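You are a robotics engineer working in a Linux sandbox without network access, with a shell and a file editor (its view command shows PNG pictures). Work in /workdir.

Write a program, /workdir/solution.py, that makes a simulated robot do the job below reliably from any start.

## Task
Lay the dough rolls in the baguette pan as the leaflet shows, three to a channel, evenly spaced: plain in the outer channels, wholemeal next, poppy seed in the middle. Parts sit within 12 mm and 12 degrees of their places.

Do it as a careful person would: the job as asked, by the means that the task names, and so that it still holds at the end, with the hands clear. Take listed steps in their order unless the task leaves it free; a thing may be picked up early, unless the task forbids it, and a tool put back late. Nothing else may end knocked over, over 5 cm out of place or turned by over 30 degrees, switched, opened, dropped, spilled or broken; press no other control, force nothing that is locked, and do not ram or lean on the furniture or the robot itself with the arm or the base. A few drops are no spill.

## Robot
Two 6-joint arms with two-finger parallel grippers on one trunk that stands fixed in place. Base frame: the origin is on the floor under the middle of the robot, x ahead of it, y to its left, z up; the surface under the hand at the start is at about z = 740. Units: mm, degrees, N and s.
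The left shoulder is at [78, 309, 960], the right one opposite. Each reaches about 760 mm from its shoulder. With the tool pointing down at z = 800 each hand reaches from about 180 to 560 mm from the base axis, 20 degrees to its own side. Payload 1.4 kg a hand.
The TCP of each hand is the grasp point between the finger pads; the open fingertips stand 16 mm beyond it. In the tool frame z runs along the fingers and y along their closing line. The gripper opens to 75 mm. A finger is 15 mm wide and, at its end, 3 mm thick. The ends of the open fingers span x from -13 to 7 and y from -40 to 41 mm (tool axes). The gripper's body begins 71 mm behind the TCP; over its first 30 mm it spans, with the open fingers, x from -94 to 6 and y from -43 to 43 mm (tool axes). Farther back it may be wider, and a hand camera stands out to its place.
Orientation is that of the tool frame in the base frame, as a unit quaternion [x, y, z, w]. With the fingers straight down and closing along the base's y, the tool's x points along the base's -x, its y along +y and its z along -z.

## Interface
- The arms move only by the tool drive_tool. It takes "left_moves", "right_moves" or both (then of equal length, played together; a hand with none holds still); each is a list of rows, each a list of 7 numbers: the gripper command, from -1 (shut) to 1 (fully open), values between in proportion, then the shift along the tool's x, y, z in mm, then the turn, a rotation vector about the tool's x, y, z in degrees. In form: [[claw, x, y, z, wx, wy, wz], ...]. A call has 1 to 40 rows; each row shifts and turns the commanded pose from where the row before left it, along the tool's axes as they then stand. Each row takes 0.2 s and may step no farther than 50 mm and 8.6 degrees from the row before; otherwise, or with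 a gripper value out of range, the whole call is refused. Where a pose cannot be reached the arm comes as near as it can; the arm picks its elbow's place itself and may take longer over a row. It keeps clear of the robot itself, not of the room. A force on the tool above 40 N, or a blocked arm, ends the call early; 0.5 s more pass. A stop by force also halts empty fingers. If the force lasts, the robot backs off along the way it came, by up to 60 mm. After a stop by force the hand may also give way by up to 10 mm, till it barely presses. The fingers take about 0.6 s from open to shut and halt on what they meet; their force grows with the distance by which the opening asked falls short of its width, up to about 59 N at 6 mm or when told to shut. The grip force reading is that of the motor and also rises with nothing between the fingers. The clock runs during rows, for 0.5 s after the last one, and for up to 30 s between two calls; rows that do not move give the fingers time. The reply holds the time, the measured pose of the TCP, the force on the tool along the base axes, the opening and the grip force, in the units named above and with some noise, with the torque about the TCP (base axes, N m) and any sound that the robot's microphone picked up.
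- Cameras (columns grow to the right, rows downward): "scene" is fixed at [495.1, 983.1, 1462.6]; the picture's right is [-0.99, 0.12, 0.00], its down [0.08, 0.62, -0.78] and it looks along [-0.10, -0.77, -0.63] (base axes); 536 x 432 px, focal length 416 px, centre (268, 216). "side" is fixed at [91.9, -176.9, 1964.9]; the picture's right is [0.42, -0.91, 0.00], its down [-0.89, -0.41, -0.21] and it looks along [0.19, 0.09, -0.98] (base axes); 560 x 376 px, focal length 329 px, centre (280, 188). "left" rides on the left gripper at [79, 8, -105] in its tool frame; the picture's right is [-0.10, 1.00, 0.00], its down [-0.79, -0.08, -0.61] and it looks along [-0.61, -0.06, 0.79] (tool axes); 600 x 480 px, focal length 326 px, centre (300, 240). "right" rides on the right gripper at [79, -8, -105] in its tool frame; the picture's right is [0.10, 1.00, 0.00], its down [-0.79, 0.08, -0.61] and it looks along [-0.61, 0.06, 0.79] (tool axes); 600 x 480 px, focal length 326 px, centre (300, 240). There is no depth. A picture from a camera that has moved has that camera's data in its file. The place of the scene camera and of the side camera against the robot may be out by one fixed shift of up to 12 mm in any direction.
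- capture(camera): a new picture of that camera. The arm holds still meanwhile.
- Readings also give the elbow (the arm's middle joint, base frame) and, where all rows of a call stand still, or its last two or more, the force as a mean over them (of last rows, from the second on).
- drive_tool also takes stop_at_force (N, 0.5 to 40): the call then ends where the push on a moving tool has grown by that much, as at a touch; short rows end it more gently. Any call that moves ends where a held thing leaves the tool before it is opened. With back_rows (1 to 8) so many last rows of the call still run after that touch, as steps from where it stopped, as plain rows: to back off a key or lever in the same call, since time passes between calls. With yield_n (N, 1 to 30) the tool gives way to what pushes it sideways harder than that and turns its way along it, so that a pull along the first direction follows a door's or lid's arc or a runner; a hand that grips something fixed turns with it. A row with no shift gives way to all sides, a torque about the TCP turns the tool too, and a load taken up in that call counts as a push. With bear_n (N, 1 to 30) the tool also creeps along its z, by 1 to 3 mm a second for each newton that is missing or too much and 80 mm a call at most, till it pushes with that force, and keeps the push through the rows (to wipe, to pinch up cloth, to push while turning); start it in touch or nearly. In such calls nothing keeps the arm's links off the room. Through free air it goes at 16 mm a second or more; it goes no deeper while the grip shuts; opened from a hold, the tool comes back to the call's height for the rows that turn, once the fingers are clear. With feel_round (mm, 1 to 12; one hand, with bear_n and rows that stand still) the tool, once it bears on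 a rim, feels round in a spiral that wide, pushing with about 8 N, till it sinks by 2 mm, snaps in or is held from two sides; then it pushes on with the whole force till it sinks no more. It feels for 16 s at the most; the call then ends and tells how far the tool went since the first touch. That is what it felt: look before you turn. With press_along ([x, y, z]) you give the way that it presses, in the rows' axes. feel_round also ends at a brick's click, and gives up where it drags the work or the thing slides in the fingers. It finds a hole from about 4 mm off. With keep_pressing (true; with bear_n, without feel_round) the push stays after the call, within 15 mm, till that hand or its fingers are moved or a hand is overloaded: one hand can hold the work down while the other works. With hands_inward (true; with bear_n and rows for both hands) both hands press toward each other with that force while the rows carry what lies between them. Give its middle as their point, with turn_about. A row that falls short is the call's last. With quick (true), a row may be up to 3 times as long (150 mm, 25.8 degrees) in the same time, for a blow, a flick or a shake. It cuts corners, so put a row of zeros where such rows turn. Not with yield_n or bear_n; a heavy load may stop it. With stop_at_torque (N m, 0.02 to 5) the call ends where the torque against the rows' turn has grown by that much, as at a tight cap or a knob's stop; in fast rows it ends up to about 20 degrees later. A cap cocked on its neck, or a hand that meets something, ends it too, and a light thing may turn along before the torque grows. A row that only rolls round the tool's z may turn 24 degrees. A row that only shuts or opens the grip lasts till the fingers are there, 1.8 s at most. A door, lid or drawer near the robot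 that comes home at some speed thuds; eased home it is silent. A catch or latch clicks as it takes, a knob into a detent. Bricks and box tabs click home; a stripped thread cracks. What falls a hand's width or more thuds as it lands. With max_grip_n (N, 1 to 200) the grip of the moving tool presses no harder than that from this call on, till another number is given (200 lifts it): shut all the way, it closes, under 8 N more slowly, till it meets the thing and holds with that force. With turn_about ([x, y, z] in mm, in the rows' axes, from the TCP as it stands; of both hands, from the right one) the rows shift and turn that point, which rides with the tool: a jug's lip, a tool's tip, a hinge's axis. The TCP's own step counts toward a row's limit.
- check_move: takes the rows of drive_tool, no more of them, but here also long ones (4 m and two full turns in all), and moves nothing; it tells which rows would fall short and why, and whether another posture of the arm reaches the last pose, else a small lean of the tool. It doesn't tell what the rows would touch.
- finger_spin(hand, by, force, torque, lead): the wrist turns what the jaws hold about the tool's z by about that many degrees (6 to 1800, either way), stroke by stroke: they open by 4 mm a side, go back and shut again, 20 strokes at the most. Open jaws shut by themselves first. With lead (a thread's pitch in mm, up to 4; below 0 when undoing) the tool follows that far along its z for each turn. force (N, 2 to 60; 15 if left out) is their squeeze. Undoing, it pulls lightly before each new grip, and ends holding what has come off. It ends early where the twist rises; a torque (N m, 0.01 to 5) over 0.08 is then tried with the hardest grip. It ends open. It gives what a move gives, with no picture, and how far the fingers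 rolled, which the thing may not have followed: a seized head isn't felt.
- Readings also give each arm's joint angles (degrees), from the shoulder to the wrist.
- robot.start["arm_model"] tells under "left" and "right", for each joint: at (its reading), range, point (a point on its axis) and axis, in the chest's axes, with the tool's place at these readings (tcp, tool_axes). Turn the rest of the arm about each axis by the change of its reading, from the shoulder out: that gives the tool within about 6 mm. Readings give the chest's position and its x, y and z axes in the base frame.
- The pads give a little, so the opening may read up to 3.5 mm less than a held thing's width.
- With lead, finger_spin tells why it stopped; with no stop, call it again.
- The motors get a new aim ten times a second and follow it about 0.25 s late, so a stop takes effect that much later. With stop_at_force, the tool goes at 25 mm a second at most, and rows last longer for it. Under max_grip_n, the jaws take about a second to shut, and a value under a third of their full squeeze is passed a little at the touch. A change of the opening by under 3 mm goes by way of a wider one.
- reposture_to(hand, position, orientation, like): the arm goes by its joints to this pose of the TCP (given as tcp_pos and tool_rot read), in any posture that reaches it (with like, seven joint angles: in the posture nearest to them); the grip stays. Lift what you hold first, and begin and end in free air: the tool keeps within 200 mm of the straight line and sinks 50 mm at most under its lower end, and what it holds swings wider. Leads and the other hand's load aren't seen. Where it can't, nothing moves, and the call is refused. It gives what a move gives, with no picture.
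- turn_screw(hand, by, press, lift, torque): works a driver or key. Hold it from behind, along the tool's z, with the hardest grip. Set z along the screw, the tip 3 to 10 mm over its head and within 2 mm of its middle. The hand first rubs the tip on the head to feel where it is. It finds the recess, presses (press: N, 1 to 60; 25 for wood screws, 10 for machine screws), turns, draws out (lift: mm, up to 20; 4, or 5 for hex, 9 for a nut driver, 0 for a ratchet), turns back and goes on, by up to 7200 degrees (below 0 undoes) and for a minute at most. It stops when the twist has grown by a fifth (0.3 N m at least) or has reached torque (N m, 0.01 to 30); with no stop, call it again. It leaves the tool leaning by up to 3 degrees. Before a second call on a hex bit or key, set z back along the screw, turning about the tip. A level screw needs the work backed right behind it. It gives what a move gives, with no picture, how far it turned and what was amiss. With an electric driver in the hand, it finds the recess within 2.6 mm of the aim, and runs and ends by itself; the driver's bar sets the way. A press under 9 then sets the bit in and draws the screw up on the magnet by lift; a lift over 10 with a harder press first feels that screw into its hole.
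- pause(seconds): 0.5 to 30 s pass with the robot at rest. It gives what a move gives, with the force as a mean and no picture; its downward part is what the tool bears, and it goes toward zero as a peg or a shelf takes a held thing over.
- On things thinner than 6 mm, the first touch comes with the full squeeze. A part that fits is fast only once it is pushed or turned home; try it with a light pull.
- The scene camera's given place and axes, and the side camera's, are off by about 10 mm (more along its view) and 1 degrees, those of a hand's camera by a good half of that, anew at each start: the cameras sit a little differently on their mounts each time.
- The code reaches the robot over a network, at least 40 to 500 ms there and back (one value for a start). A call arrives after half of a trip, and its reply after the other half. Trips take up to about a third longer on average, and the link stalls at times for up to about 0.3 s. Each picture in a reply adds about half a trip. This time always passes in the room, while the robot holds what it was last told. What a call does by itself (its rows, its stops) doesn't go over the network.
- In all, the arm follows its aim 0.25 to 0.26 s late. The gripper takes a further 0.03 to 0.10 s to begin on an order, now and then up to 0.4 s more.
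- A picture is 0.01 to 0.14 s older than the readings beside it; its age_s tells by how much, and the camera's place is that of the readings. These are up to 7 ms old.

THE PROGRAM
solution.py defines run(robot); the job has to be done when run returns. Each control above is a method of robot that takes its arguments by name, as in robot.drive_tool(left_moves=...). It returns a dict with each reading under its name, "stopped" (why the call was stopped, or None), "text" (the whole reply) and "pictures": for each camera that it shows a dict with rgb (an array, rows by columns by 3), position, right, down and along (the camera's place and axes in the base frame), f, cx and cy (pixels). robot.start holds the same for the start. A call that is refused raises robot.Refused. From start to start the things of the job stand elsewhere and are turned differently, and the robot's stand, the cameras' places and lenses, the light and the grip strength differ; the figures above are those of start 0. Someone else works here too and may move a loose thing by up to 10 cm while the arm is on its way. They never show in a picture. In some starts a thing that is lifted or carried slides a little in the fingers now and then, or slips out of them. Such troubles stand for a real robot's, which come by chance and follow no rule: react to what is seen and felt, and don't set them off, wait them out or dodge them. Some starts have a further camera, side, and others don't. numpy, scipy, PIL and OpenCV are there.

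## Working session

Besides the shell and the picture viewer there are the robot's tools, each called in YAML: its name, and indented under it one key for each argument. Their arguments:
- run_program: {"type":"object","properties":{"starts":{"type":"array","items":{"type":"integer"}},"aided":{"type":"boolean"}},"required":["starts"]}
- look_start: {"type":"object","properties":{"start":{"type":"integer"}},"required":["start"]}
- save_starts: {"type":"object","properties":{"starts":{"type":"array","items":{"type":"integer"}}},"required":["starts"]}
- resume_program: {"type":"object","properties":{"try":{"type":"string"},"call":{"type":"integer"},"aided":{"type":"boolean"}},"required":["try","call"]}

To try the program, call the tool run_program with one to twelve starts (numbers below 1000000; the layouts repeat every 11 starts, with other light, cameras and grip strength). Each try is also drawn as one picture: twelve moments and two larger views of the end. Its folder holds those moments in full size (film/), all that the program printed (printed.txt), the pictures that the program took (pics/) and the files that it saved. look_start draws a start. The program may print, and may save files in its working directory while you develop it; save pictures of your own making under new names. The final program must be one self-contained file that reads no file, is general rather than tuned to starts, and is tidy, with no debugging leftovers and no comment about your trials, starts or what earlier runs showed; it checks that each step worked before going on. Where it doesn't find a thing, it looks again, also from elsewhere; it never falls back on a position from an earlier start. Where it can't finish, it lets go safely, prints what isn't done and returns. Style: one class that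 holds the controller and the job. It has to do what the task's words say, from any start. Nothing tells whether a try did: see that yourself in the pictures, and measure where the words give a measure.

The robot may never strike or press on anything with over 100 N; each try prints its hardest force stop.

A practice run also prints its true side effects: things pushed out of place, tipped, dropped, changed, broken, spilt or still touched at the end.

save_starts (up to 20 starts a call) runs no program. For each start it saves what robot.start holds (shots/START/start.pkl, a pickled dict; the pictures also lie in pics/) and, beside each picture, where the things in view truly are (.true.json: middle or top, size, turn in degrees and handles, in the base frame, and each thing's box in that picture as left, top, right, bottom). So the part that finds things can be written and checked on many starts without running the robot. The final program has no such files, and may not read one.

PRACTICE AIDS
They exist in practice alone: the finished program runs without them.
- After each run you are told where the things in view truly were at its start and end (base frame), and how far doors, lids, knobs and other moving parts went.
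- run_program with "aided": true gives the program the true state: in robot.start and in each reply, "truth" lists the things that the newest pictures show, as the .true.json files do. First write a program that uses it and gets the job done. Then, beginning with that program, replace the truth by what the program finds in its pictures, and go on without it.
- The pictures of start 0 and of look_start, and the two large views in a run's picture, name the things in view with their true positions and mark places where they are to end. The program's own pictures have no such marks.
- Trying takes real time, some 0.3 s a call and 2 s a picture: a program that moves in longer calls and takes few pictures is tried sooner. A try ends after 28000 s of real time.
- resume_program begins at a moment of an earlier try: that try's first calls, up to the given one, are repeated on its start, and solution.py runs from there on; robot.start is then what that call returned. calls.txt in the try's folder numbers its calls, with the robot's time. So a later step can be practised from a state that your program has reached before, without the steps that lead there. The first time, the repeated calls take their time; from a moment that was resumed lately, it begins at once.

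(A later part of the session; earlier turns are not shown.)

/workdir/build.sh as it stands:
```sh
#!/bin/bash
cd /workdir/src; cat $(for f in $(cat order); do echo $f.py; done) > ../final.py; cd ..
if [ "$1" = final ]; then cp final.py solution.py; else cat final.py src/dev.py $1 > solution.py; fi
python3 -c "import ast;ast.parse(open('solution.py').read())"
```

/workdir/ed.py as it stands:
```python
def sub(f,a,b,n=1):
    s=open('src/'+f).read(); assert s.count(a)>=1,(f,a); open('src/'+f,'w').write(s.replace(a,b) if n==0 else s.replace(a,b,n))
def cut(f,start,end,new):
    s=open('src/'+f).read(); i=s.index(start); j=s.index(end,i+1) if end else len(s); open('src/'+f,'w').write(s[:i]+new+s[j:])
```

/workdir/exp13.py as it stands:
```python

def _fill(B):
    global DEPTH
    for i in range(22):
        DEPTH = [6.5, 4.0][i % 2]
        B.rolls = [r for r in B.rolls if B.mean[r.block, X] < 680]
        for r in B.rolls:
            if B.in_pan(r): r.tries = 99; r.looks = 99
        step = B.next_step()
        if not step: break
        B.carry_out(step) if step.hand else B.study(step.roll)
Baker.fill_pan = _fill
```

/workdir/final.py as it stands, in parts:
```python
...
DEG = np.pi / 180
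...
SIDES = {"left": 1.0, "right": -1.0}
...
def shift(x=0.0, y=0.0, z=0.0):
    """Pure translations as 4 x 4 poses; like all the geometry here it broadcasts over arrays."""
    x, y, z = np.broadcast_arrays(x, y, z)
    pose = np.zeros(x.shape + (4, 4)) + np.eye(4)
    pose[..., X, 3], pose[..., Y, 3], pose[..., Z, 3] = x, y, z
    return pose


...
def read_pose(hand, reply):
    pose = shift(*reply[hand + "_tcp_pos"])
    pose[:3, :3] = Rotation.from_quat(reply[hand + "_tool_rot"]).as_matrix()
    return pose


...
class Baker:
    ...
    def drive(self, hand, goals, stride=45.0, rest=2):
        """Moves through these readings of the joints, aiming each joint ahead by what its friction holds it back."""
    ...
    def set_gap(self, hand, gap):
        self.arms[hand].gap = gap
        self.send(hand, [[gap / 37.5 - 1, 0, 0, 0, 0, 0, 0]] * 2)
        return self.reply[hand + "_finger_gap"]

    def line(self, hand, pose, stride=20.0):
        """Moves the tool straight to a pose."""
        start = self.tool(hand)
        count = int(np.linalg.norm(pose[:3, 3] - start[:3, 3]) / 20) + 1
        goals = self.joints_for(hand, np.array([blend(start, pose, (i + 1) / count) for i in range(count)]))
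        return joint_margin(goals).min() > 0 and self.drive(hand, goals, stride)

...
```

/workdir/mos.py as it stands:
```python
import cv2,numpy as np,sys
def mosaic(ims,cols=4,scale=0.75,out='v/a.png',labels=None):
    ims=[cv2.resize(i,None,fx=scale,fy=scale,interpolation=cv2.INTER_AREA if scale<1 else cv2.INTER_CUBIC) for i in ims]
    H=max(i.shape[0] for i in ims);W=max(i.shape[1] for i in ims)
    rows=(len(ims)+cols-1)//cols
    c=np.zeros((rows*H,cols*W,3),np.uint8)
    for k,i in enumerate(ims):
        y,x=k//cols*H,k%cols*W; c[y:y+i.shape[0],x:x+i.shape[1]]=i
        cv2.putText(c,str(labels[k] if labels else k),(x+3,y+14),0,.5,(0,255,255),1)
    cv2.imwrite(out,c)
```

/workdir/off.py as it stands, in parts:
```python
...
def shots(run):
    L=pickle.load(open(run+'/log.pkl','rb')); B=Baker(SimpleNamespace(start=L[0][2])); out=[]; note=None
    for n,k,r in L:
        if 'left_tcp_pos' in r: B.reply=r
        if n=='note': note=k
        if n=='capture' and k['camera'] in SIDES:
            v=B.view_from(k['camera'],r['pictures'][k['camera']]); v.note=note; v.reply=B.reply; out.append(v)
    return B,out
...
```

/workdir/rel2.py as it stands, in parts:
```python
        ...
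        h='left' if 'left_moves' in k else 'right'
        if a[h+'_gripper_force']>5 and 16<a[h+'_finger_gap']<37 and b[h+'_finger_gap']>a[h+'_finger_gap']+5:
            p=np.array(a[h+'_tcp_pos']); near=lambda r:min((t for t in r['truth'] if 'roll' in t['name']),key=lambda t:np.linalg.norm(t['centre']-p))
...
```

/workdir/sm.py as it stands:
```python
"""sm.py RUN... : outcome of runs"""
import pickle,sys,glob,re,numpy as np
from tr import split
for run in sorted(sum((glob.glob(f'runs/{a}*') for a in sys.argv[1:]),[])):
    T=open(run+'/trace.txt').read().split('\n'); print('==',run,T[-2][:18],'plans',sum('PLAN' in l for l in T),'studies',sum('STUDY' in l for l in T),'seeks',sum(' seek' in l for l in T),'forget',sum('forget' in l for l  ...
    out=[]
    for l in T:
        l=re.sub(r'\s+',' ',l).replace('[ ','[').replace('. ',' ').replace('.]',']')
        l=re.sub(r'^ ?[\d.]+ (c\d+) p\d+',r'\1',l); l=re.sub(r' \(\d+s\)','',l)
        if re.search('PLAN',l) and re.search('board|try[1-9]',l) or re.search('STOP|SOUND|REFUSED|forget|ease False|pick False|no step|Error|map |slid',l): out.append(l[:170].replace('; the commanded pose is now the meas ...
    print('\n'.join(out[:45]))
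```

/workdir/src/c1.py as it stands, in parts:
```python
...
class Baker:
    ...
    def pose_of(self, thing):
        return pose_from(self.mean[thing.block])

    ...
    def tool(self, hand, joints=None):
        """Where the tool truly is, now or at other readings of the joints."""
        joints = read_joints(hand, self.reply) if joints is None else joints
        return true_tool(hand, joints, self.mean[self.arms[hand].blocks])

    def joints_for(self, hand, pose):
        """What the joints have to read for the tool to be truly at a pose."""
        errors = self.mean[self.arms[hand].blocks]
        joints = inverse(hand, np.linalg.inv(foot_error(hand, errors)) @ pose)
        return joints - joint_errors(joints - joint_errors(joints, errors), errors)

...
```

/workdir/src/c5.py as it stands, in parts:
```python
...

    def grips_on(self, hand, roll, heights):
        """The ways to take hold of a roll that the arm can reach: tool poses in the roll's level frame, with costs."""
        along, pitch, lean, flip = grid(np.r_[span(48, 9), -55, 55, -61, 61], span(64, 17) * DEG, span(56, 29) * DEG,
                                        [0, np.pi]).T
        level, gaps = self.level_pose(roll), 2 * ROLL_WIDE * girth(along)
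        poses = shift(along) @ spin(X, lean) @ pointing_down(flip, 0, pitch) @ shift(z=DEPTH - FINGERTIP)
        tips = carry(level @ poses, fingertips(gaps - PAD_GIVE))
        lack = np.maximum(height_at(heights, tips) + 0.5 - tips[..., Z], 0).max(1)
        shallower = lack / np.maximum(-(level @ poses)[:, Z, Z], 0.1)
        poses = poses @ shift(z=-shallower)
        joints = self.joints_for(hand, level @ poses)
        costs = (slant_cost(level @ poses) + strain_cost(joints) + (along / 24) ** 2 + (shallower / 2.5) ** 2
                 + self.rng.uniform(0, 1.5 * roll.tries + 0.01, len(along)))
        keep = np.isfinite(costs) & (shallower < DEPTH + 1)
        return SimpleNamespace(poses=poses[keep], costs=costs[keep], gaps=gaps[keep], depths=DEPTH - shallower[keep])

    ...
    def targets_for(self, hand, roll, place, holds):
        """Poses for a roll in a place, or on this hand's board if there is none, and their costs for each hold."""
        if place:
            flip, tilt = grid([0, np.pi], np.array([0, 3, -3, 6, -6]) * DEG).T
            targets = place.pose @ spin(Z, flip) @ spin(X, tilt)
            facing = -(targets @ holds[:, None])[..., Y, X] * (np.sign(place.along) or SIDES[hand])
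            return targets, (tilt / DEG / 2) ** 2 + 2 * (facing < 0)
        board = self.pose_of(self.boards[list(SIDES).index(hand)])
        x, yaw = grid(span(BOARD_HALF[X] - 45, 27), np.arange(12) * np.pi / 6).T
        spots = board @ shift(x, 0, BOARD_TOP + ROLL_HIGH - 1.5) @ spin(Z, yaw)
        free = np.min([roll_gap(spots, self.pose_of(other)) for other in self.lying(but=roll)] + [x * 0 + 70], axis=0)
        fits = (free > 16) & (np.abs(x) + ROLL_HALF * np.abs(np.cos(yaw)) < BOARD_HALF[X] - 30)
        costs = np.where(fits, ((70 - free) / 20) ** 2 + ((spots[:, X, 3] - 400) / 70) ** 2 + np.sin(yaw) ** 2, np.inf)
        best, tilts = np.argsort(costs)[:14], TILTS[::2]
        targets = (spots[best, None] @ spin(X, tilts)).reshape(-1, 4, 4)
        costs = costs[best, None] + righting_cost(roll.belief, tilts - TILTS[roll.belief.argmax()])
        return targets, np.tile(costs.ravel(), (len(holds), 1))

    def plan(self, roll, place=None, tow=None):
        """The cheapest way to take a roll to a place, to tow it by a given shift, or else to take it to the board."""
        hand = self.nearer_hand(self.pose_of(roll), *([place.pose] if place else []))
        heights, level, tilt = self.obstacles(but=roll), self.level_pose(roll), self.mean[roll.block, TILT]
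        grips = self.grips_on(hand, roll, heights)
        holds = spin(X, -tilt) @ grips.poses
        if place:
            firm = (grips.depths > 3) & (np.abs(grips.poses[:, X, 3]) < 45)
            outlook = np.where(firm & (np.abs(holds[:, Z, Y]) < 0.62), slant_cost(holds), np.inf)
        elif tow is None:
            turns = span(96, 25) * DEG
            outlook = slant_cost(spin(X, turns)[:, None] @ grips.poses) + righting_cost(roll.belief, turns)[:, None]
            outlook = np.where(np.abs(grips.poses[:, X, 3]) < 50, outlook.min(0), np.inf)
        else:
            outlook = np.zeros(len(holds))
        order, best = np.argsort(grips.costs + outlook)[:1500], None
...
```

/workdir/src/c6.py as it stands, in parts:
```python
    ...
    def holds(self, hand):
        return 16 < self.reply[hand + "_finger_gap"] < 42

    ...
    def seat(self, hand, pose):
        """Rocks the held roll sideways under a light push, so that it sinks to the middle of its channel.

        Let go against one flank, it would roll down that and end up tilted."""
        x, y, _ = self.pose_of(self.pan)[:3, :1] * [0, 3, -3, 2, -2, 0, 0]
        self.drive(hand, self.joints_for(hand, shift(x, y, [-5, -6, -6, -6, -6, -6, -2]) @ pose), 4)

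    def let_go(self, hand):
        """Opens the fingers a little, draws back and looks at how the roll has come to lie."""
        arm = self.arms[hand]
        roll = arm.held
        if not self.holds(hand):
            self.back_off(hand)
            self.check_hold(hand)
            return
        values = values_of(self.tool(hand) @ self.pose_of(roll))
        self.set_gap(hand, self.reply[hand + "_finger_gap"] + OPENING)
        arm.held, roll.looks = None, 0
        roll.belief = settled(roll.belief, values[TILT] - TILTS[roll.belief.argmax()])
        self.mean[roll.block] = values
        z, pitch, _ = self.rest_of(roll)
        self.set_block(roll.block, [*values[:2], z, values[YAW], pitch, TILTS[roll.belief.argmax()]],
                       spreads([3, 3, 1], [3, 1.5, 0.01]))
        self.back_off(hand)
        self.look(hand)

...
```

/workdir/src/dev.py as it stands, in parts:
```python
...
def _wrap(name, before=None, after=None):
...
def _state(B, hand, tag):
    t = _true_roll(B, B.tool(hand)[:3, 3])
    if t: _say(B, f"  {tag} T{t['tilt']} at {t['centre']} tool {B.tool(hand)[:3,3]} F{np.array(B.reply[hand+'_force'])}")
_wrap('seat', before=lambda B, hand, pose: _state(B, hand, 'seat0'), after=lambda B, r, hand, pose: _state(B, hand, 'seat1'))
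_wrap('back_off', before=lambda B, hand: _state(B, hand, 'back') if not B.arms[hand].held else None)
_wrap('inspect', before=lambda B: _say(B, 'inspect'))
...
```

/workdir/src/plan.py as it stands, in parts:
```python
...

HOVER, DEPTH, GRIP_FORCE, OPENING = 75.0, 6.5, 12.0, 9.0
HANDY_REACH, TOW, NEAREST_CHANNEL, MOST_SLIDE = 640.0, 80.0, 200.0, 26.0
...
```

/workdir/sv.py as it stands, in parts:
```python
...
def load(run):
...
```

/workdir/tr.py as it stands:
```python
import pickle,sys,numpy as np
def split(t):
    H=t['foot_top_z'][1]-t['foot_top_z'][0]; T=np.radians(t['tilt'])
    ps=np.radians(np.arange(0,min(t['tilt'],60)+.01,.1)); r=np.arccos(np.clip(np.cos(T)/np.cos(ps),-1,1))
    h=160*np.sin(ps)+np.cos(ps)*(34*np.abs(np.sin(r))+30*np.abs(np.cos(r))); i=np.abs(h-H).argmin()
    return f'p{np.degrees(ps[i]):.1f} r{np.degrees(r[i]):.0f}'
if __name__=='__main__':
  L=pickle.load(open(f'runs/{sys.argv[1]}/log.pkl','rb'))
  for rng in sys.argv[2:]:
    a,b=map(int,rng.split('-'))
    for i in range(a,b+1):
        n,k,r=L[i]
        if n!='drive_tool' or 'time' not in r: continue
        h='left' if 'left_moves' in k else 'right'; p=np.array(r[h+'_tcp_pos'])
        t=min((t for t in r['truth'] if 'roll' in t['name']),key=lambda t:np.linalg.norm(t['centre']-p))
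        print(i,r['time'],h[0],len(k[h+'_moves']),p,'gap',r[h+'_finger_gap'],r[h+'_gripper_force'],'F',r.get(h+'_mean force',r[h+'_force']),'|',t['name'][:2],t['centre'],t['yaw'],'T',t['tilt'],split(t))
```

run_program:
  starts: [5,2]
  aided: true

```text
start 5: the program ran to its end; ended at 682 s after 351 calls; force stops 1, the hardest at 40 N; side effects: none; picture: runs/027_start5/film.png
truly, at the start (base frame, mm): five channel baguette pan middle [380.0, -5.0, 757.0], turned -90.0 degrees; plain dough roll middle [221.0, 425.0, 767.0], turned -85.0 degrees; poppy seed dough roll middle [275.0, 399.0, 767.0], turned 94.0 degrees; wholemeal dough roll middle [338.0, 435.0, 767.0], turned -85.0 degrees; plain dough roll middle [396.0, 441.0, 767.0], turned -85.0 degrees; wholemeal dough roll middle [487.0, 404.0, 767.0], turned 91.0 degrees; wholemeal dough roll middle [742.0, 440.0, 756.0], turned 97.0 degrees; plain dough roll middle [572.0, 448.0, 767.0], turned -87.0 degrees; poppy seed dough roll middle [651.0, 507.0, 767.0], turned 88.0 degrees; wholemeal dough roll middle [192.0, -441.0, 767.0], turned 107.0 degrees; plain dough roll middle [274.0, -432.0, 767.0], turned -90.0 degrees; plain dough roll middle [333.0, -430.0, 767.0], turned -93.0 degrees; poppy seed dough roll middle [391.0, -435.0, 767.0], turned -93.0 degrees; wholemeal dough roll middle [450.0, -431.0, 767.0], turned -91.0 degrees; plain dough roll middle [508.0, -437.0, 767.0], turned -90.0 degrees; wholemeal dough roll middle [636.0, -415.0, 767.0], turned 117.0 degrees
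truly, at the end (base frame, mm): five channel baguette pan middle [381.0, -5.0, 757.0], turned -90.0 degrees; plain dough roll middle [226.0, -5.0, 761.0], turned 89.0 degrees; poppy seed dough roll middle [379.0, -6.0, 761.0], turned -91.0 degrees; wholemeal dough roll middle [302.0, 187.0, 761.0], turned -91.0 degrees; plain dough roll middle [223.0, 186.0, 761.0], turned -92.0 degrees; wholemeal dough roll middle [460.0, 185.0, 761.0], turned 89.0 degrees; wholemeal dough roll middle [742.0, 440.0, 756.0], turned 97.0 degrees; plain dough roll middle [538.0, 186.0, 761.0], turned 89.0 degrees; poppy seed dough roll middle [382.0, 184.0, 761.0], turned 90.0 degrees; wholemeal dough roll middle [303.0, -200.0, 761.0], turned 87.0 degrees; plain dough roll middle [223.0, -197.0, 761.0], turned -91.0 degrees; plain dough roll middle [538.0, -4.0, 761.0], turned 89.0 degrees; poppy seed dough roll middle [379.0, -197.0, 761.0], turned -91.0 degrees; wholemeal dough roll middle [457.0, -195.0, 761.0], turned -90.0 degrees; plain dough roll middle [536.0, -194.0, 761.0], turned -91.0 degrees; wholemeal dough roll middle [458.0, -9.0, 761.0], turned -90.0 degrees
Not done: no roll lies right in channel 4 at 0 mm

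start 2: the program ran to its end; ended at 731 s after 345 calls; force stops 0; side effects: none; picture: runs/027_start2/film.png
truly, at the start (base frame, mm): five channel baguette pan middle [380.0, 45.0, 757.0], turned -90.0 degrees; plain dough roll middle [234.0, 525.0, 767.0], turned -89.0 degrees; poppy seed dough roll middle [309.0, 513.0, 767.0], turned -95.0 degrees; wholemeal dough roll middle [368.0, 515.0, 767.0], turned -92.0 degrees; plain dough roll middle [427.0, 514.0, 767.0], turned -92.0 degrees; wholemeal dough roll middle [484.0, 502.0, 767.0], turned -94.0 degrees; wholemeal dough roll middle [543.0, 503.0, 767.0], turned -95.0 degrees; plain dough roll middle [665.0, 553.0, 767.0], turned -93.0 degrees; poppy seed dough roll middle [739.0, 366.0, 756.0], turned -150.0 degrees; wholemeal dough roll middle [209.0, -421.0, 767.0], turned -90.0 degrees; plain dough roll middle [268.0, -419.0, 767.0], turned -90.0 degrees; plain dough roll middle [327.0, -417.0, 767.0], turned -93.0 degrees; poppy seed dough roll middle [385.0, -422.0, 767.0], turned -93.0 degrees; wholemeal dough roll middle [444.0, -418.0, 767.0], turned -92.0 degrees; plain dough roll middle [502.0, -424.0, 767.0], turned -90.0 degrees; wholemeal dough roll middle [627.0, -463.0, 767.0], turned 117.0 degrees
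truly, at the end (base frame, mm): five channel baguette pan middle [381.0, 45.0, 757.0], turned -90.0 degrees; plain dough roll middle [536.0, 233.0, 761.0], turned -90.0 degrees; poppy seed dough roll middle [379.0, 235.0, 761.0], turned -92.0 degrees; wholemeal dough roll middle [302.0, 235.0, 761.0], turned -91.0 degrees; plain dough roll middle [226.0, 46.0, 761.0], turned 91.0 degrees; wholemeal dough roll middle [460.0, 46.0, 761.0], turned 86.0 degrees; wholemeal dough roll middle [458.0, 237.0, 761.0], turned -91.0 degrees; plain dough roll middle [223.0, 237.0, 761.0], turned -91.0 degrees; poppy seed dough roll middle [739.0, 366.0, 756.0], turned -150.0 degrees; wholemeal dough roll middle [304.0, 50.0, 761.0], turned 87.0 degrees; plain dough roll middle [226.0, -146.0, 761.0], turned 90.0 degrees; plain dough roll middle [539.0, 41.0, 761.0], turned 85.0 degrees; poppy seed dough roll middle [382.0, -144.0, 761.0], turned 88.0 degrees; wholemeal dough roll middle [458.0, -149.0, 761.0], turned -90.0 degrees; plain dough roll middle [536.0, -145.0, 761.0], turned -90.0 degrees; wholemeal dough roll middle [301.0, -148.0, 761.0], turned -92.0 degrees
Not done: no roll lies right in channel 3 at 0 mm
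```

```bash
cd /workdir && cat > seat.py <<'E'
import sys,glob,re,numpy as np
rows=[]
for run in sorted(sum((glob.glob(f'runs/{a}*') for a in sys.argv[1:]),[])):
    T=open(run+'/trace.txt').read().split('\n')
    for i,l in enumerate(T):
        if 'PLAN' in l: depth=float(re.search(r'depth([-\d.]+)',l).group(1)); pl=re.search(r'-> (\w+)',l).group(1)
        if 'seat0' in l:
            g=lambda l:[float(x) for x in re.findall(r'-?\d+\.?\d*',l.split(' T')[1])]
            nxt=[x for x in T[i+1:i+6] if 'seat1' in x or ' back T' in x]
            if len(nxt)<2: continue
            a,b,c=g(l),g(nxt[0]),g(nxt[1])
            rows.append((depth,a[0],b[0],c[0]))
            if len(sys.argv)<3: print(f"{run[-2:]} {pl:>2} d{depth:.1f} T{a[0]:.0f}>{b[0]:.0f}>{c[0]:.0f} x{a[1]:.0f}>{b[1]-a[1]:+.0f}>{c[1]-b[1]:+.0f} z{a[3]-761:.0f}>{b[3]-761:.0f} tool dx{b[4]-a[4]:+.1f}>{c[4]-b[4]:+.1f} dz{b[6]-a[6]:+.1f}>{c[6]-b[6]:+.1f} Fx{b[7]:.0f} Fz{a[9]:.0f}>{b[9]:.0f}")
A=np.array(rows)
for d in (A[:,0]>5,A[:,0]<=5): print(d.sum(),A[d].mean(0).round(1),sorted(A[d,3].astype(int).tolist()))
E
python3 seat.py 027; grep -h -B3 -A1 "STOP.*force" runs/027_start5/trace.txt | cut -c1-180
```

```text
t2  0 d6.5 T0>1>6 x535>+2>-2 z5>6 tool dx+1.2>+0.6 dz+2.2>+1.7 Fx-2 Fz1>-3
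t2  1 d4.0 T1>1>7 x535>+1>-1 z2>1 tool dx+0.8>+2.6 dz+0.0>+10.3 Fx-1 Fz1>-2
t2  2 d4.0 T1>1>5 x538>+0>+0 z1>3 tool dx+1.7>+0.5 dz+1.9>+4.4 Fx-1 Fz0>-2
t2  3 d6.5 T0>0>6 x458>+1>-2 z5>4 tool dx+1.1>+2.7 dz-0.5>+5.4 Fx1 Fz-3>-3
t2  4 d4.0 T1>1>7 x459>+1>-3 z1>2 tool dx+0.8>+0.8 dz+1.0>+5.6 Fx-1 Fz-2>-1
t2  5 d6.5 T1>1>3 x459>+1>+0 z1>3 tool dx+3.4>-0.2 dz+3.9>+3.7 Fx0 Fz3>-2
t2  6 d4.0 T2>2>2 x380>+0>-1 z1>0 tool dx+0.4>+1.6 dz-0.9>+4.3 Fx-2 Fz1>-2
t2  7 d6.5 T1>1>5 x381>+0>+1 z3>4 tool dx+0.3>+2.0 dz+1.2>+7.3 Fx-0 Fz1>-1
t2  9 d4.0 T1>1>7 x302>+0>-1 z1>1 tool dx+0.1>+1.3 dz-0.4>+6.0 Fx-1 Fz1>-1
t2 10 d4.0 T1>1>5 x302>+0>-1 z5>5 tool dx+0.6>+0.7 dz+0.3>+4.9 Fx-2 Fz9>-0
t2 11 d6.5 T0>0>3 x302>+3>-1 z5>2 tool dx+3.0>+1.1 dz-1.7>+6.4 Fx-0 Fz0>-1
t2 12 d4.0 T1>2>2 x225>-1>+0 z2>1 tool dx+0.0>+1.1 dz-0.7>+4.7 Fx0 Fz1>-2
t2 13 d6.5 T1>1>10 x225>-1>+2 z4>3 tool dx+0.0>+0.6 dz-0.6>+5.4 Fx-2 Fz2>-1
t2 14 d4.0 T3>4>4 x226>+0>+0 z1>0 tool dx+0.6>-1.2 dz-0.5>+2.1 Fx-1 Fz2>-1
t5  0 d6.5 T2>2>6 x536>+1>+1 z5>6 tool dx+0.5>+0.4 dz+1.3>+5.2 Fx-1 Fz-1>-2
t5  1 d4.0 T1>1>9 x536>+1>-2 z2>2 tool dx+0.8>+0.1 dz+1.3>+4.4 Fx-2 Fz0>-2
t5  2 d6.5 T1>0>6 x538>-1>+1 z3>4 tool dx+0.0>+1.9 dz+1.2>+6.7 Fx5 Fz0>-2
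t5  3 d4.0 T1>1>7 x458>+0>+2 z3>2 tool dx+0.9>+2.2 dz+1.2>+8.0 Fx-2 Fz1>-2
t5  4 d6.5 T0>1>7 x457>+1>-1 z4>3 tool dx+0.5>+1.7 dz-0.4>+5.9 Fx-2 Fz1>-1
t5  5 d6.5 T1>0>11 x459>+1>-2 z5>6 tool dx+1.7>-2.6 dz+2.4>+1.6 Fx-2 Fz6>-1
t5  6 d6.5 T1>1>9 x380>+0>+2 z4>4 tool dx+1.0>-0.2 dz+0.5>+5.5 Fx-0 Fz1>-1
t5  7 d4.0 T1>1>7 x380>+1>-2 z1>1 tool dx+0.6>-0.3 dz+0.5>+4.5 Fx0 Fz-1>-2
t5  8 d6.5 T1>1>7 x380>+1>-2 z3>3 tool dx+1.4>+1.8 dz+0.9>+8.1 Fx-1 Fz1>-2
t5  9 d4.0 T2>2>7 x303>+0>-1 z1>1 tool dx+0.7>-0.4 dz+0.6>+4.8 Fx0 Fz4>-0
t5 10 d6.5 T2>2>10 x301>+0>+2 z4>5 tool dx+0.5>+0.3 dz+0.7>+4.1 Fx0 Fz-0>-2
t5 12 d4.0 T1>2>6 x225>+0>-2 z1>1 tool dx+0.1>+0.2 dz+0.2>+4.1 Fx-0 Fz6>2
t5 13 d6.5 T1>2>2 x224>-1>+0 z3>3 tool dx+0.2>+0.2 dz+0.2>+4.0 Fx0 Fz6>-0
t5 14 d4.0 T3>3>7 x225>+0>+1 z1>1 tool dx+0.0>+0.1 dz+0.5>+4.1 Fx-1 Fz3>-2
14 [6.5 0.9 0.9 6.5] [2, 3, 3, 5, 6, 6, 6, 6, 7, 7, 9, 10, 10, 11]
14 [4.  1.4 1.6 5.9] [2, 2, 4, 5, 5, 6, 7, 7, 7, 7, 7, 7, 7, 9]
 587.7 c303 p79   ease True miss[ 0.3  2.3 -0.2] [225.3 203.1 771.7] lean-0 pitch9 F[1.2 3.7 6.2]
 587.7 c303 p79   seat0 T1 at [225.0, 188.0, 762.0] tool [225.3 203.1 771.7] F[1.2 3.7 6.2]
 592.9 c304 p79   seat1 T2 at [225.0, 187.0, 762.0] tool [225.4 202.1 771.9] F[-0.4  3.6  2.4]
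   STOP call 305 stopped in row 1 (left hand): the force on the tool passed its limit at 40 N (the readings are from after the stop); the commanded pose is now the measured one 
 595.8 c307 p79   gap 42 -> 34.9
```

```bash
cd /workdir && cat > slides.py <<'E'
exec(open('off.py').read())
for run in sorted(sum((glob.glob(f'runs/{a}*') for a in sys.argv[1:]),[])):
    if not os.path.exists(run+'/trace.txt'): continue
    L=pickle.load(open(run+'/log.pkl','rb')); out=[]; n=0
    for h in SIDES:
        seq=[]
        for i,(nm,k,r) in enumerate(L):
            if 'left_tcp_pos' not in r or 'truth' not in r: continue
            g=r[h+'_finger_gap']; held=r[h+'_gripper_force']>5 and 16<g<37
            if held:
                T=read_pose(h,r); t=min((t for t in r['truth'] if 'roll' in t['name']),key=lambda t:np.linalg.norm(t['centre']-T[:3,3]))
                p=(np.linalg.inv(T)@np.r_[t['centre'],1])[:3]
                if np.linalg.norm(p)<80: seq.append((i,p,g,t['tilt']))
            elif seq:
                n+=1; slip=bool(r.get('stopped') and 'left the tool' in r['stopped'])
                d=np.array([s[1] for s in seq])-seq[0][1]; dg=min(s[2] for s in seq)-seq[0][2]
                if slip or np.abs(d[:,2]).max()>4.5 or dg<-.8: out.append(f"c{seq[0][0]}{'SLIP' if slip else ''} dz{d[:,2].round().astype(int).tolist()} dx{d[np.abs(d[:,0]).argmax(),0]:.0f} dg{dg:.1f}".replace(', ',','))
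                seq=[]
    print(run[5:],n,'; '.join(out))
E
python3 slides.py 018 019 020 021 022 023 025 026 027
```

```text
018_start0 21 c38 dz[0,2,-4,-4,-6,-6,-5,-4] dx-4 dg0.0; c187 dz[0,1,8,7,7,7,7,9] dx-3 dg0.0; c246 dz[0,0,-1,-4,-6,-6,-6,-6,-5] dx-2 dg-0.5; c270 dz[0,1,-5,-6,-6,-6,-5,-5] dx1 dg0.0; c332SLIP dz[0] dx0 dg0.0; c378 dz[0,2,7,6,6,5,6,7] dx5 dg-1.1
018_start5 19 c42 dz[0,0,4,3,2,2,3,3] dx4 dg-1.1; c64SLIP dz[0] dx0 dg0.0; c675SLIP dz[0] dx0 dg0.0
019_start3 39 c114 dz[0,2,3,5,2,4,4,4] dx2 dg0.0; c179 dz[0,2,5,3,2,2,3,4] dx-9 dg-0.1
019_start6 18 c56 dz[0,2,-8,-9,-8,-9,-10,-10] dx3 dg0.0; c115 dz[0,3,-3,-4,-5,-5] dx3 dg0.0; c157 dz[0,2,6,6,6,6,6,6] dx6 dg0.0; c373 dz[0,2,5,4,4,3,3,3] dx2 dg0.0; c412 dz[0,1,7,7,7,7,7,7] dx2 dg0.0; c179 dz[0,11,18,17,13,11,11,11] dx14 dg-0.3; c298 dz[0,-1,18,21,15,4,5,4,4] dx26 dg-1.9; c332 dz[0,0,2,-11,-11,-9,-10,-11] dx-12 dg-1.0
021_start1 27 c56SLIP dz[0,2,-1,0,15,16] dx-12 dg-13.3; c86 dz[0,1,-1,-2,-5,-9,-6,-7,-9,-8,-10,-10,-9] dx-11 dg-1.6; c113 dz[0,2,0,0,-7,-8,-2,-2,-5,-6,-5,-6,-6] dx-11 dg-1.0; c140 dz[0,0,-1,1,-8,-9,-6,-6,-7,-5,-6,-6,-5] dx-10 dg-1.6; c167 dz[0,0,-3,-3,-6,-16,-16,-16] dx-6 dg-3.2; c234 dz[0,5,3,1,0,-1,-1,-1] dx-12 dg0.0; c549 dz[0,3,-2,-4,-5,-5] dx-6 dg-0.1; c577 dz[0,-4,-3,-7,-8,-8,-7,-8] dx-40 dg0.0; c634 dz[0,0,-5,-6,-7,-7] dx-6 dg-0.5; c212 dz[0,1,2,2,7,6,6,6] dx-3 dg-0.2; c482SLIP dz[0] dx0 dg0.0; c519SLIP dz[0] dx0 dg0.0; c529 dz[0,1,7,6,6,6] dx-1 dg-0.8; c614 dz[0,1,6,7,6,6] dx-3 dg-0.2; c669 dz[0,2,5,4,4,5] dx-4 dg0.0
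021_start3 40 c271 dz[0,3,-12,-13,-14,-14,-13,-13] dx-1 dg-0.3; c623 dz[0,1,-3,-5,-4,-4] dx-1 dg0.0; c870 dz[0,1,4,6,8,5,5,5,5] dx7 dg0.0
023_start1 18 c46 dz[0,0,3,-7,-1,-2,0,0] dx-8 dg-1.1; c208 dz[0,1,-6,-9,-9,-10,-10,-10] dx-3 dg0.0; c268 dz[0,1,-4,-5,-5,-6,-5,-5] dx-4 dg-0.1; c67 dz[0,1,-17,10,0,0] dx8 dg0.0; c88 dz[0,0,2,5,6,5,5,6,6] dx4 dg0.0; c248 dz[0,1,5,5,5,5] dx-2 dg0.0; c306SLIP dz[0,1] dx-1 dg0.0; c469 dz[0,0,6,6,6,7,7,7] dx-4 dg0.0
023_start3 16 c76 dz[0,1,-2,-5,-5,-5] dx6 dg0.0; c253 dz[0,2,-7,-8,-8,-8] dx6 dg0.0; c322 dz[0,0,2,-12,-12,-12,-12,-12] dx-4 dg0.0; c368 dz[0,4,7,5,6,5,5] dx-12 dg0.0; c452 dz[0,2,-10,-11,-12,-11,-11,-10] dx-4 dg0.0
025_start12 17 c221 dz[0,2,-7,-10,-10,-10] dx-5 dg0.0; c277 dz[0,0,-7,-8,-8,-8,-8] dx-5 dg-0.3; c379 dz[0,3,6,6,5,5,6,5] dx-6 dg0.0; c400 dz[0,3,-4,-5,-5,-5,-5,-5] dx13 dg0.0; c101 dz[0,3,5,4,5,5,6,5] dx3 dg0.0; c153 dz[0,1,6,6,6,5] dx4 dg0.0; c256 dz[0,1,6,5,6,5,5,5] dx-2 dg0.0; c315 dz[0,0,6,5,5,5,5,5] dx-4 dg0.0; c353 dz[0,0,5,5,5,6,6,6] dx-4 dg0.0
025_start17 16 c129 dz[0,1,-5,-6,-6,-6] dx3 dg0.0; c171 dz[0,3,6,6,6,6,7,6] dx6 dg0.0; c227 dz[0,2,6,4,4,3,3,4] dx1 dg-0.1; c368 dz[0,1,6,5,6,5] dx2 dg0.0; c107 dz[0,0,-5,-5,-5,-6,-6,-6] dx19 dg0.0; c272SLIP dz[0,0] dx-1 dg-0.1; c305 dz[0,0,2,18,17,18,18,18] dx-3 dg-0.3
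025_start19 18 c198 dz[0,0,-3,-4,-5,-4] dx-1 dg0.0; c261 dz[0,0,28,41,28,18,9,9,9] dx2 dg-1.1; c414 dz[0,1,8,7,7,7,7,7] dx2 dg-0.1
025_start21 19 c302SLIP dz[0,0,23,39] dx14 dg-2.4; c356 dz[0,2,5,3,3,2,2,3] dx-6 dg0.0; c413 dz[0,1,4,5,4,4] dx-6 dg0.0; c68 dz[0,2,1,1,1,2] dx-7 dg-0.9; c87 dz[0,1,-2,-3,-1,-2,-1,-1] dx4 dg-0.8
026_start0 5 c36SLIP dz[0] dx0 dg0.0
027_start2 15 c186 dz[0,1,5,5,4,5,4] dx-2 dg0.0; c250 dz[0,0,6,5,5,5,6] dx-3 dg-0.1
027_start5 15 
```

```bash
cd /workdir && cat > e24.py <<'E'
from ed import *
cut('c6.py','        x, y, _ = self.pose_of(self.pan)[:3, :1]','    def let_go','''        x, y, _ = self.pose_of(self.pan)[:3, :1] * [0, 3.5, -3.5, 2.5, -2.5, 0]
        self.drive(hand, self.joints_for(hand, shift(x, y, -7) @ pose), 4)
        self.line(hand, shift(z=0.7) @ self.tool(hand))

''')
sub('c6.py','''        self.set_gap(hand, self.reply[hand + "_finger_gap"] + OPENING)
''','''        arm.gap = self.reply[hand + "_finger_gap"] + OPENING
        self.line(hand, shift(z=3) @ self.tool(hand))
''')
sub('c5.py','firm = (grips.depths > 3)','firm = (grips.depths > min(DEPTH - 1, 2))')
sub('dev.py','''_wrap('back_off',''','''_wrap('drive', after=lambda B, r, hand, goals, *a, **k: _state(B, hand, 'pressed') if a == (4,) else None)
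_wrap('back_off',''')
E
python3 e24.py && sed -i 's/\[6.5, 4.0\]/[4.0, 2.5]/' exp13.py && ./build.sh exp13.py && python3 - <<'E'
s=open('/workdir/seat.py').read()
s=s.replace("if 'seat1' in x or","if 'pressed' in x or").replace("A[:,0]>5,A[:,0]<=5","A[:,0]>3.2,A[:,0]<=3.2")
open('/workdir/seat.py','w').write(s)
E
```

```text
(no output)
```

run_program:
  starts: [16,13]
  aided: true

```text
start 16: the program ran to its end; ended at 698 s after 364 calls; force stops 0; side effects: none; picture: runs/028_start16/film.png
truly, at the start (base frame, mm): five channel baguette pan middle [380.0, -5.0, 757.0], turned -90.0 degrees; plain dough roll middle [221.0, 425.0, 767.0], turned -85.0 degrees; poppy seed dough roll middle [275.0, 399.0, 767.0], turned 94.0 degrees; wholemeal dough roll middle [338.0, 435.0, 767.0], turned -85.0 degrees; plain dough roll middle [396.0, 441.0, 767.0], turned -85.0 degrees; wholemeal dough roll middle [487.0, 404.0, 767.0], turned 91.0 degrees; wholemeal dough roll middle [742.0, 440.0, 756.0], turned 97.0 degrees; plain dough roll middle [572.0, 448.0, 767.0], turned -87.0 degrees; poppy seed dough roll middle [651.0, 507.0, 767.0], turned 88.0 degrees; wholemeal dough roll middle [192.0, -441.0, 767.0], turned 107.0 degrees; plain dough roll middle [274.0, -432.0, 767.0], turned -90.0 degrees; plain dough roll middle [333.0, -430.0, 767.0], turned -93.0 degrees; poppy seed dough roll middle [391.0, -435.0, 767.0], turned -93.0 degrees; wholemeal dough roll middle [450.0, -431.0, 767.0], turned -91.0 degrees; plain dough roll middle [508.0, -437.0, 767.0], turned -90.0 degrees; wholemeal dough roll middle [636.0, -415.0, 767.0], turned 117.0 degrees
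truly, at the end (base frame, mm): five channel baguette pan middle [380.0, -5.0, 757.0], turned -90.0 degrees; plain dough roll middle [225.0, -5.0, 761.0], turned 89.0 degrees; poppy seed dough roll middle [379.0, -5.0, 761.0], turned -91.0 degrees; wholemeal dough roll middle [301.0, 185.0, 761.0], turned -92.0 degrees; plain dough roll middle [222.0, 185.0, 761.0], turned -93.0 degrees; wholemeal dough roll middle [460.0, 183.0, 761.0], turned 86.0 degrees; wholemeal dough roll middle [742.0, 440.0, 756.0], turned 97.0 degrees; plain dough roll middle [538.0, 187.0, 761.0], turned 87.0 degrees; poppy seed dough roll middle [379.0, 185.0, 761.0], turned -91.0 degrees; wholemeal dough roll middle [303.0, -196.0, 761.0], turned 88.0 degrees; plain dough roll middle [223.0, -196.0, 761.0], turned -91.0 degrees; plain dough roll middle [537.0, -4.0, 761.0], turned 89.0 degrees; poppy seed dough roll middle [379.0, -197.0, 761.0], turned -91.0 degrees; wholemeal dough roll middle [457.0, -195.0, 761.0], turned -91.0 degrees; plain dough roll middle [535.0, -194.0, 761.0], turned -92.0 degrees; wholemeal dough roll middle [457.0, -11.0, 761.0], turned -91.0 degrees
Not done: no roll lies right in channel 4 at 0 mm

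start 13: the program ran to its end; ended at 749 s after 336 calls; force stops 0; side effects: none; picture: runs/028_start13/film.png
truly, at the start (base frame, mm): five channel baguette pan middle [380.0, 45.0, 757.0], turned -90.0 degrees; plain dough roll middle [234.0, 525.0, 767.0], turned -89.0 degrees; poppy seed dough roll middle [309.0, 513.0, 767.0], turned -95.0 degrees; wholemeal dough roll middle [368.0, 515.0, 767.0], turned -92.0 degrees; plain dough roll middle [427.0, 514.0, 767.0], turned -92.0 degrees; wholemeal dough roll middle [484.0, 502.0, 767.0], turned -94.0 degrees; wholemeal dough roll middle [543.0, 503.0, 767.0], turned -95.0 degrees; plain dough roll middle [665.0, 553.0, 767.0], turned -93.0 degrees; poppy seed dough roll middle [739.0, 366.0, 756.0], turned -150.0 degrees; wholemeal dough roll middle [209.0, -421.0, 767.0], turned -90.0 degrees; plain dough roll middle [268.0, -419.0, 767.0], turned -90.0 degrees; plain dough roll middle [327.0, -417.0, 767.0], turned -93.0 degrees; poppy seed dough roll middle [385.0, -422.0, 767.0], turned -93.0 degrees; wholemeal dough roll middle [444.0, -418.0, 767.0], turned -92.0 degrees; plain dough roll middle [502.0, -424.0, 767.0], turned -90.0 degrees; wholemeal dough roll middle [627.0, -463.0, 767.0], turned 117.0 degrees
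truly, at the end (base frame, mm): five channel baguette pan middle [380.0, 45.0, 757.0], turned -90.0 degrees; plain dough roll middle [534.0, 235.0, 761.0], turned -92.0 degrees; poppy seed dough roll middle [378.0, 235.0, 761.0], turned -92.0 degrees; wholemeal dough roll middle [301.0, 236.0, 761.0], turned -91.0 degrees; plain dough roll middle [535.0, 49.0, 761.0], turned -92.0 degrees; wholemeal dough roll middle [457.0, 237.0, 761.0], turned -90.0 degrees; wholemeal dough roll middle [459.0, 51.0, 761.0], turned 90.0 degrees; plain dough roll middle [225.0, 230.0, 761.0], turned 91.0 degrees; poppy seed dough roll middle [739.0, 366.0, 756.0], turned -150.0 degrees; wholemeal dough roll middle [304.0, 47.0, 761.0], turned 88.0 degrees; plain dough roll middle [225.0, -147.0, 761.0], turned 90.0 degrees; plain dough roll middle [225.0, 45.0, 761.0], turned 90.0 degrees; poppy seed dough roll middle [379.0, -146.0, 761.0], turned -91.0 degrees; wholemeal dough roll middle [457.0, -148.0, 761.0], turned -92.0 degrees; plain dough roll middle [535.0, -151.0, 761.0], turned -93.0 degrees; wholemeal dough roll middle [301.0, -150.0, 761.0], turned -92.0 degrees
Not done: no roll lies right in channel 3 at 0 mm
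```

```bash
cd /workdir && python3 seat.py 028; python3 sm.py 028 | cut -c1-150 | grep -v "no step"
```

```text
13  0 d4.0 T1>0>5 x535>+1>-1 z1>1 tool dx+0.4>+2.3 dz-0.9>+10.7 Fx-7 Fz-1>3
13  1 d2.5 T0>0>5 x536>+0>-1 z2>2 tool dx+0.4>+2.5 dz+0.4>+9.3 Fx-8 Fz6>5
13  2 d4.0 T4>5>9 x536>+0>-1 z2>2 tool dx+0.6>+5.8 dz-1.0>+19.1 Fx-9 Fz-1>4
13  3 d4.0 T3>3>9 x458>+0>-1 z3>3 tool dx+0.8>+2.4 dz-1.2>+9.0 Fx-5 Fz2>4
13  4 d2.5 T1>1>5 x458>+0>-1 z3>3 tool dx+0.2>+1.2 dz-0.1>+8.9 Fx-5 Fz6>6
13  5 d4.0 T1>1>10 x457>+0>+2 z2>2 tool dx-0.3>+0.7 dz-1.2>+7.4 Fx-6 Fz1>3
13  6 d2.5 T2>2>2 x380>-1>+0 z1>0 tool dx-0.8>+0.9 dz-1.1>+6.4 Fx-4 Fz2>6
13  7 d4.0 T0>1>10 x380>+0>-1 z3>3 tool dx+0.6>+1.3 dz+0.2>+8.3 Fx-3 Fz8>7
13  9 d2.5 T1>1>6 x302>+0>-1 z1>1 tool dx+0.4>+1.8 dz-0.7>+7.8 Fx-3 Fz6>12
13 10 d4.0 T4>3>5 x301>+0>+0 z2>2 tool dx+0.9>+0.6 dz+0.0>+5.9 Fx-4 Fz8>12
13 11 d2.5 T1>1>3 x303>+1>+0 z2>1 tool dx+1.4>+1.4 dz-0.6>+7.0 Fx-3 Fz3>3
13 12 d4.0 T8>8>2 x223>-2>+3 z2>3 tool dx-1.9>-0.7 dz-2.1>+4.3 Fx-3 Fz2>4
13 13 d2.5 T6>6>11 x224>+0>+1 z2>2 tool dx+0.5>+2.6 dz-0.4>+10.3 Fx-3 Fz3>8
13 14 d4.0 T1>1>10 x224>+0>+1 z3>3 tool dx+1.5>+1.0 dz+0.1>+9.9 Fx-2 Fz6>6
16  0 d2.5 T1>1>4 x536>+0>+1 z1>1 tool dx+0.9>+0.6 dz+0.5>+7.4 Fx-8 Fz2>2
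16  1 d4.0 T3>3>13 x536>+0>-1 z6>6 tool dx-0.2>+3.0 dz-0.4>+10.8 Fx-8 Fz4>4
16  2 d2.5 T1>2>7 x536>+1>+0 z1>0 tool dx+0.7>+1.6 dz-3.1>+5.2 Fx-7 Fz-0>4
16  3 d4.0 T1>1>3 x459>+0>+1 z1>1 tool dx+0.8>+0.8 dz-0.3>+8.5 Fx-4 Fz1>3
16  4 d2.5 T0>2>6 x458>+0>-1 z1>1 tool dx-0.2>+3.3 dz-1.2>+13.6 Fx-6 Fz2>5
16  5 d2.5 T3>3>3 x457>-1>+1 z1>1 tool dx-0.7>+1.8 dz-0.6>+7.5 Fx-7 Fz5>4
16  6 d2.5 T3>3>5 x379>+0>+0 z0>0 tool dx-0.5>-2.1 dz-0.8>+3.0 Fx-5 Fz-1>4
16  7 d4.0 T2>2>7 x380>+0>-1 z1>1 tool dx+0.1>+0.2 dz-0.1>+6.9 Fx-4 Fz6>8
16  8 d2.5 T1>1>2 x380>-1>+0 z1>0 tool dx+0.4>-0.1 dz-0.3>+5.4 Fx-5 Fz2>3
16  9 d4.0 T1>2>3 x302>-1>+0 z1>0 tool dx+0.4>-0.8 dz-1.7>+5.3 Fx-3 Fz-4>6
16 10 d4.0 T1>1>10 x301>-1>+3 z2>2 tool dx+0.2>-1.2 dz-0.3>+4.6 Fx-3 Fz8>9
16 12 d2.5 T1>3>3 x223>+0>+0 z0>0 tool dx-0.6>+1.3 dz-1.6>+6.5 Fx-3 Fz9>16
16 13 d4.0 T1>2>7 x224>+0>-1 z2>2 tool dx+0.4>+0.1 dz-0.3>+5.5 Fx-5 Fz4>16
16 14 d4.0 T3>3>6 x225>-1>+1 z2>1 tool dx+0.4>-0.3 dz-1.9>+6.2 Fx-2 Fz2>4
15 [4.  2.3 2.4 7.3] [2, 3, 3, 5, 5, 6, 7, 7, 9, 9, 10, 10, 10, 10, 13]
13 [2.5 1.6 2.  4.8] [2, 2, 3, 3, 3, 4, 5, 5, 5, 6, 6, 7, 11]
== runs/028_start13  749.0 c336 p83 es plans 15 studies 0 seeks 0 forget 1 Not done: no roll lies right in channel 3 at 0 mm
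c26 map pan [380 45.1] y0.5 true [380.0, 45.0, 757.0] rolls 14
c96 forget wh[543 504 765] y86 p0 t-0(1.00) |err[-49.9 24.9 -0.1] y-0 T1
c96 pick False gap 54.4
c138 PLAN left wh[594 481 765] y86 p0 t0(1.00) |err[0.8 2.2 -0.3] y0 T1 -> 5 try1 cost5.3 s-15 lean-8 pitch-16 depth4.0 gap55
== runs/028_start16  698.1 c364 p93 es plans 16 studies 5 seeks 0 forget 2 Not done: no roll lies right in channel 4 at 0 mm
c26 map pan [382.1 -4.5] y0.1 true [380.0, -5.0, 757.0] rolls 16
c28 forget wh[505 -322 751] y1 p-0 t-0(0.40) |err[-3.4 114.5 -14.1] y-89 T1
c322 PLAN right pl[407 -433 766] y178 p0 t0(0.96) |err[1.6 0.6 0.9] y0 T1 -> 13 try1 cost1.6 s-2 lean0 pitch8 depth4.0 gap55
c344 forget pl[220 424 765] y95 p0 t-0(1.00) |err[-78.1 11.3 -0.1] y-3 T3
c344 pick False gap 55.4
c344 PLAN left pl[297 413 765] y98 p0 t0(0.99) |err[-0.6 -0.4 -0.1] y0 T3 -> 14 try1 cost3.1 s12 lean-4 pitch0 depth4.0 gap55
```

```bash
cd /workdir && cat > e25.py <<'E'
from ed import *
sub('plan.py','HOVER, DEPTH, GRIP_FORCE, OPENING = 75.0, 6.5, 12.0, 9.0','''HOVER, GRIP_FORCE, OPENING = 75.0, 12.0, 9.0
# How far the fingertips go below a roll's axis. Only the shallow grip lets it touch down in a channel before they do.
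SHALLOW, DEEP = 2.5, 6.5''')
sub('c5.py','def grips_on(self, hand, roll, heights):','def grips_on(self, hand, roll, heights, depth):')
sub('c5.py','DEPTH','depth',0)
sub('c5.py','''        grips = self.grips_on(hand, roll, heights)
''','''        grips = self.grips_on(hand, roll, heights, SHALLOW if place and roll.tries < 4 else DEEP)
''')
sub('c5.py','firm = (grips.depths > min(depth - 1, 2))','firm = (grips.depths > SHALLOW - 0.5)')
sub('c5.py','(tilt / DEG / 2) ** 2','(tilt / DEG / 1.3) ** 2')
E
python3 e25.py; ./build.sh; cat where.py d3.py; python3 where.py 025_start17 756 384
```

```text
"""where.py RUN x y : captures which show a point, best first -> crops"""
from lag import *
from replay import files
import cv2
run='runs/'+sys.argv[1]; L=pickle.load(open(run+'/log.pkl','rb')); F=files(run); P=np.array([*map(float,sys.argv[2:4]),760]); O=[]
for i,f in F.items():
    p=next(iter(L[i][2]['pictures'].values())); d=P-p['position']; c=np.array([p['right'],p['down'],p['along']])@d
    if c[2]>30:
        u=c[:2]/c[2]*p['f']+[p['cx'],p['cy']]
        if 30<u[0]<570 and 20<u[1]<300: O.append((np.linalg.norm(d),i,u,np.degrees(np.arcsin(-d[2]/np.linalg.norm(d)))))
O.sort(key=lambda o:o[0]); print([(i,int(r),int(e)) for r,i,u,e in O][:20]); ims=[]
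for r,i,u,e in O[:8]:
    im=np.pad(cv2.imread(F[i]),((130,130),(130,130),(0,0))); x,y=u.astype(int); im=np.clip((im[y:y+260,x:x+260]/255)**.75*290,0,255).astype(np.uint8).copy(); cv2.putText(im,str(i),(3,14),0,.5,(0,255,255)); ims.append(im)
ims+=[ims[0]*0]*(-len(ims)%4); cv2.imwrite('v/a.png',np.vstack([np.hstack(ims[i:i+4]) for i in range(0,len(ims),4)]))
"""d3.py RUN x y calls.. : why a roll is (not) discovered"""
exec(open('sv.py').read().split("def one(")[0])
run='runs/'+sys.argv[1]; P=np.array([*map(float,sys.argv[2:4])]); B,V,T=load(run); B.map_table(V); L=pickle.load(open(run+'/log.pkl','rb')); F=files(run); B.unseen=np.ones(len(SPOTS)); ims=[]
f=B.fit_roll
def fit(view,roll):
    m0=B.mean[roll.block].copy(); s=f(view,roll)
    if np.linalg.norm(m0[:2]-P)<45 and s:
        print('   ',roll.kind[:2],m0[[0,1,3]]*[1,1,1/DEG],'->',B.mean[roll.block]*[1,1,1,1/DEG,1/DEG,1/DEG],f'{s.found.mean():.2f} {np.abs(s.misses).mean():.2f} r{s.range:.0f}',whole_outline(s),kind_seen(view,B.pose_of(roll)))
        if not hasattr(view,'drawn'):
            view.drawn=1; x,y=s.pixels[:,2].mean(0).astype(int)*2; ims.append(np.pad(draw(view,[s],2),((200,200),(200,200),(0,0)))[y:y+400,x:x+400])
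    return s
B.fit_roll=fit
for c in map(int,sys.argv[4:]):
    for r in B.rolls:
        if np.linalg.norm(B.mean[r.block,:2]-P)<45: B.forget(r)
    h=L[c][1]['camera']; B.reply=[l[2] for l in L[:c] if 'left_tcp_pos' in l[2]][-1]
    B.snap=lambda hand:B.view_from(h,dict(L[c][2]['pictures'][h],rgb=cv2.imread(F[c])[...,::-1].copy()))
    print(c); v=B.look(h,True)
if ims: mosaic(ims,cols=4,scale=.7)
[(51, 251, 38), (56, 277, 43), (49, 284, 45), (478, 318, 61), (392, 338, 54), (33, 382, 52), (444, 386, 60), (47, 395, 61), (424, 404, 42), (45, 438, 43), (462, 450, 48), (13, 463, 38), (9, 548, 40), (3, 572, 39), (390, 577, 39), (5, 637, 33), (491, 770, 16)]
```

View /workdir/v/a.png

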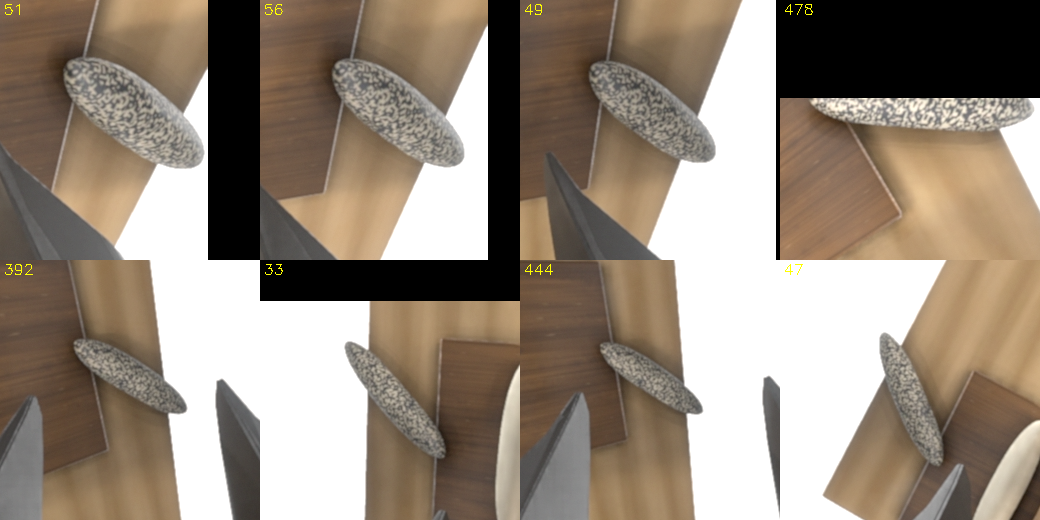

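```bash
cd /workdir && cp v/a.png v/b.png; python3 d3.py 025_start17 756 384 51 56 49 478 392 33 444 2>&1 | tail -n 30
```

```text
51
    po [752.1 382.6 144. ] -> [757.4 381.4 758.5 145.1  -1.6   0. ] 0.65 1.55 r250 False poppy
    po [758.7 382.2 150. ] -> [758.6 380.3 756.2 145.   -1.8   0. ] 0.60 1.40 r254 False poppy
    po [738.9 395.4 144. ] -> [746.1 387.4 760.7 146.8  -4.    0. ] 0.36 2.53 r235 False poppy
    po [768.1 367.7 138. ] -> [766.3 374.6 753.7 143.7  -0.9   0. ] 0.44 2.03 r260 False poppy
    po [783.4 359.4 144. ] -> [783.8 363.3 752.7 148.8   0.2   0. ] 0.52 1.66 r277 False poppy
    po [752.6 376.1 138. ] -> [750.6 383.8 761.1 143.6  -6.1  81.3] 0.80 1.22 r240 False poppy
    wh [736.3 349.7 108. ] -> [737.6 341.6 757.  111.4  -0.8  -0. ] 0.19 2.30 r256 False wholemeal
    po [719.1 408.6 138. ] -> [721.8 410.  762.9 137.2  -9.7  -0. ] 0.26 3.14 r210 False poppy
56
Traceback (most recent call last):
  File "/workdir/d3.py", line 18, in <module>
    print(c); v=B.look(h,True)
                ~~~~~~^^^^^^^^
  File "<string>", line 1328, in look
  File "<string>", line 972, in measure
  File "<string>", line 1000, in review
TypeError: fit() got an unexpected keyword argument 'may_turn'
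```

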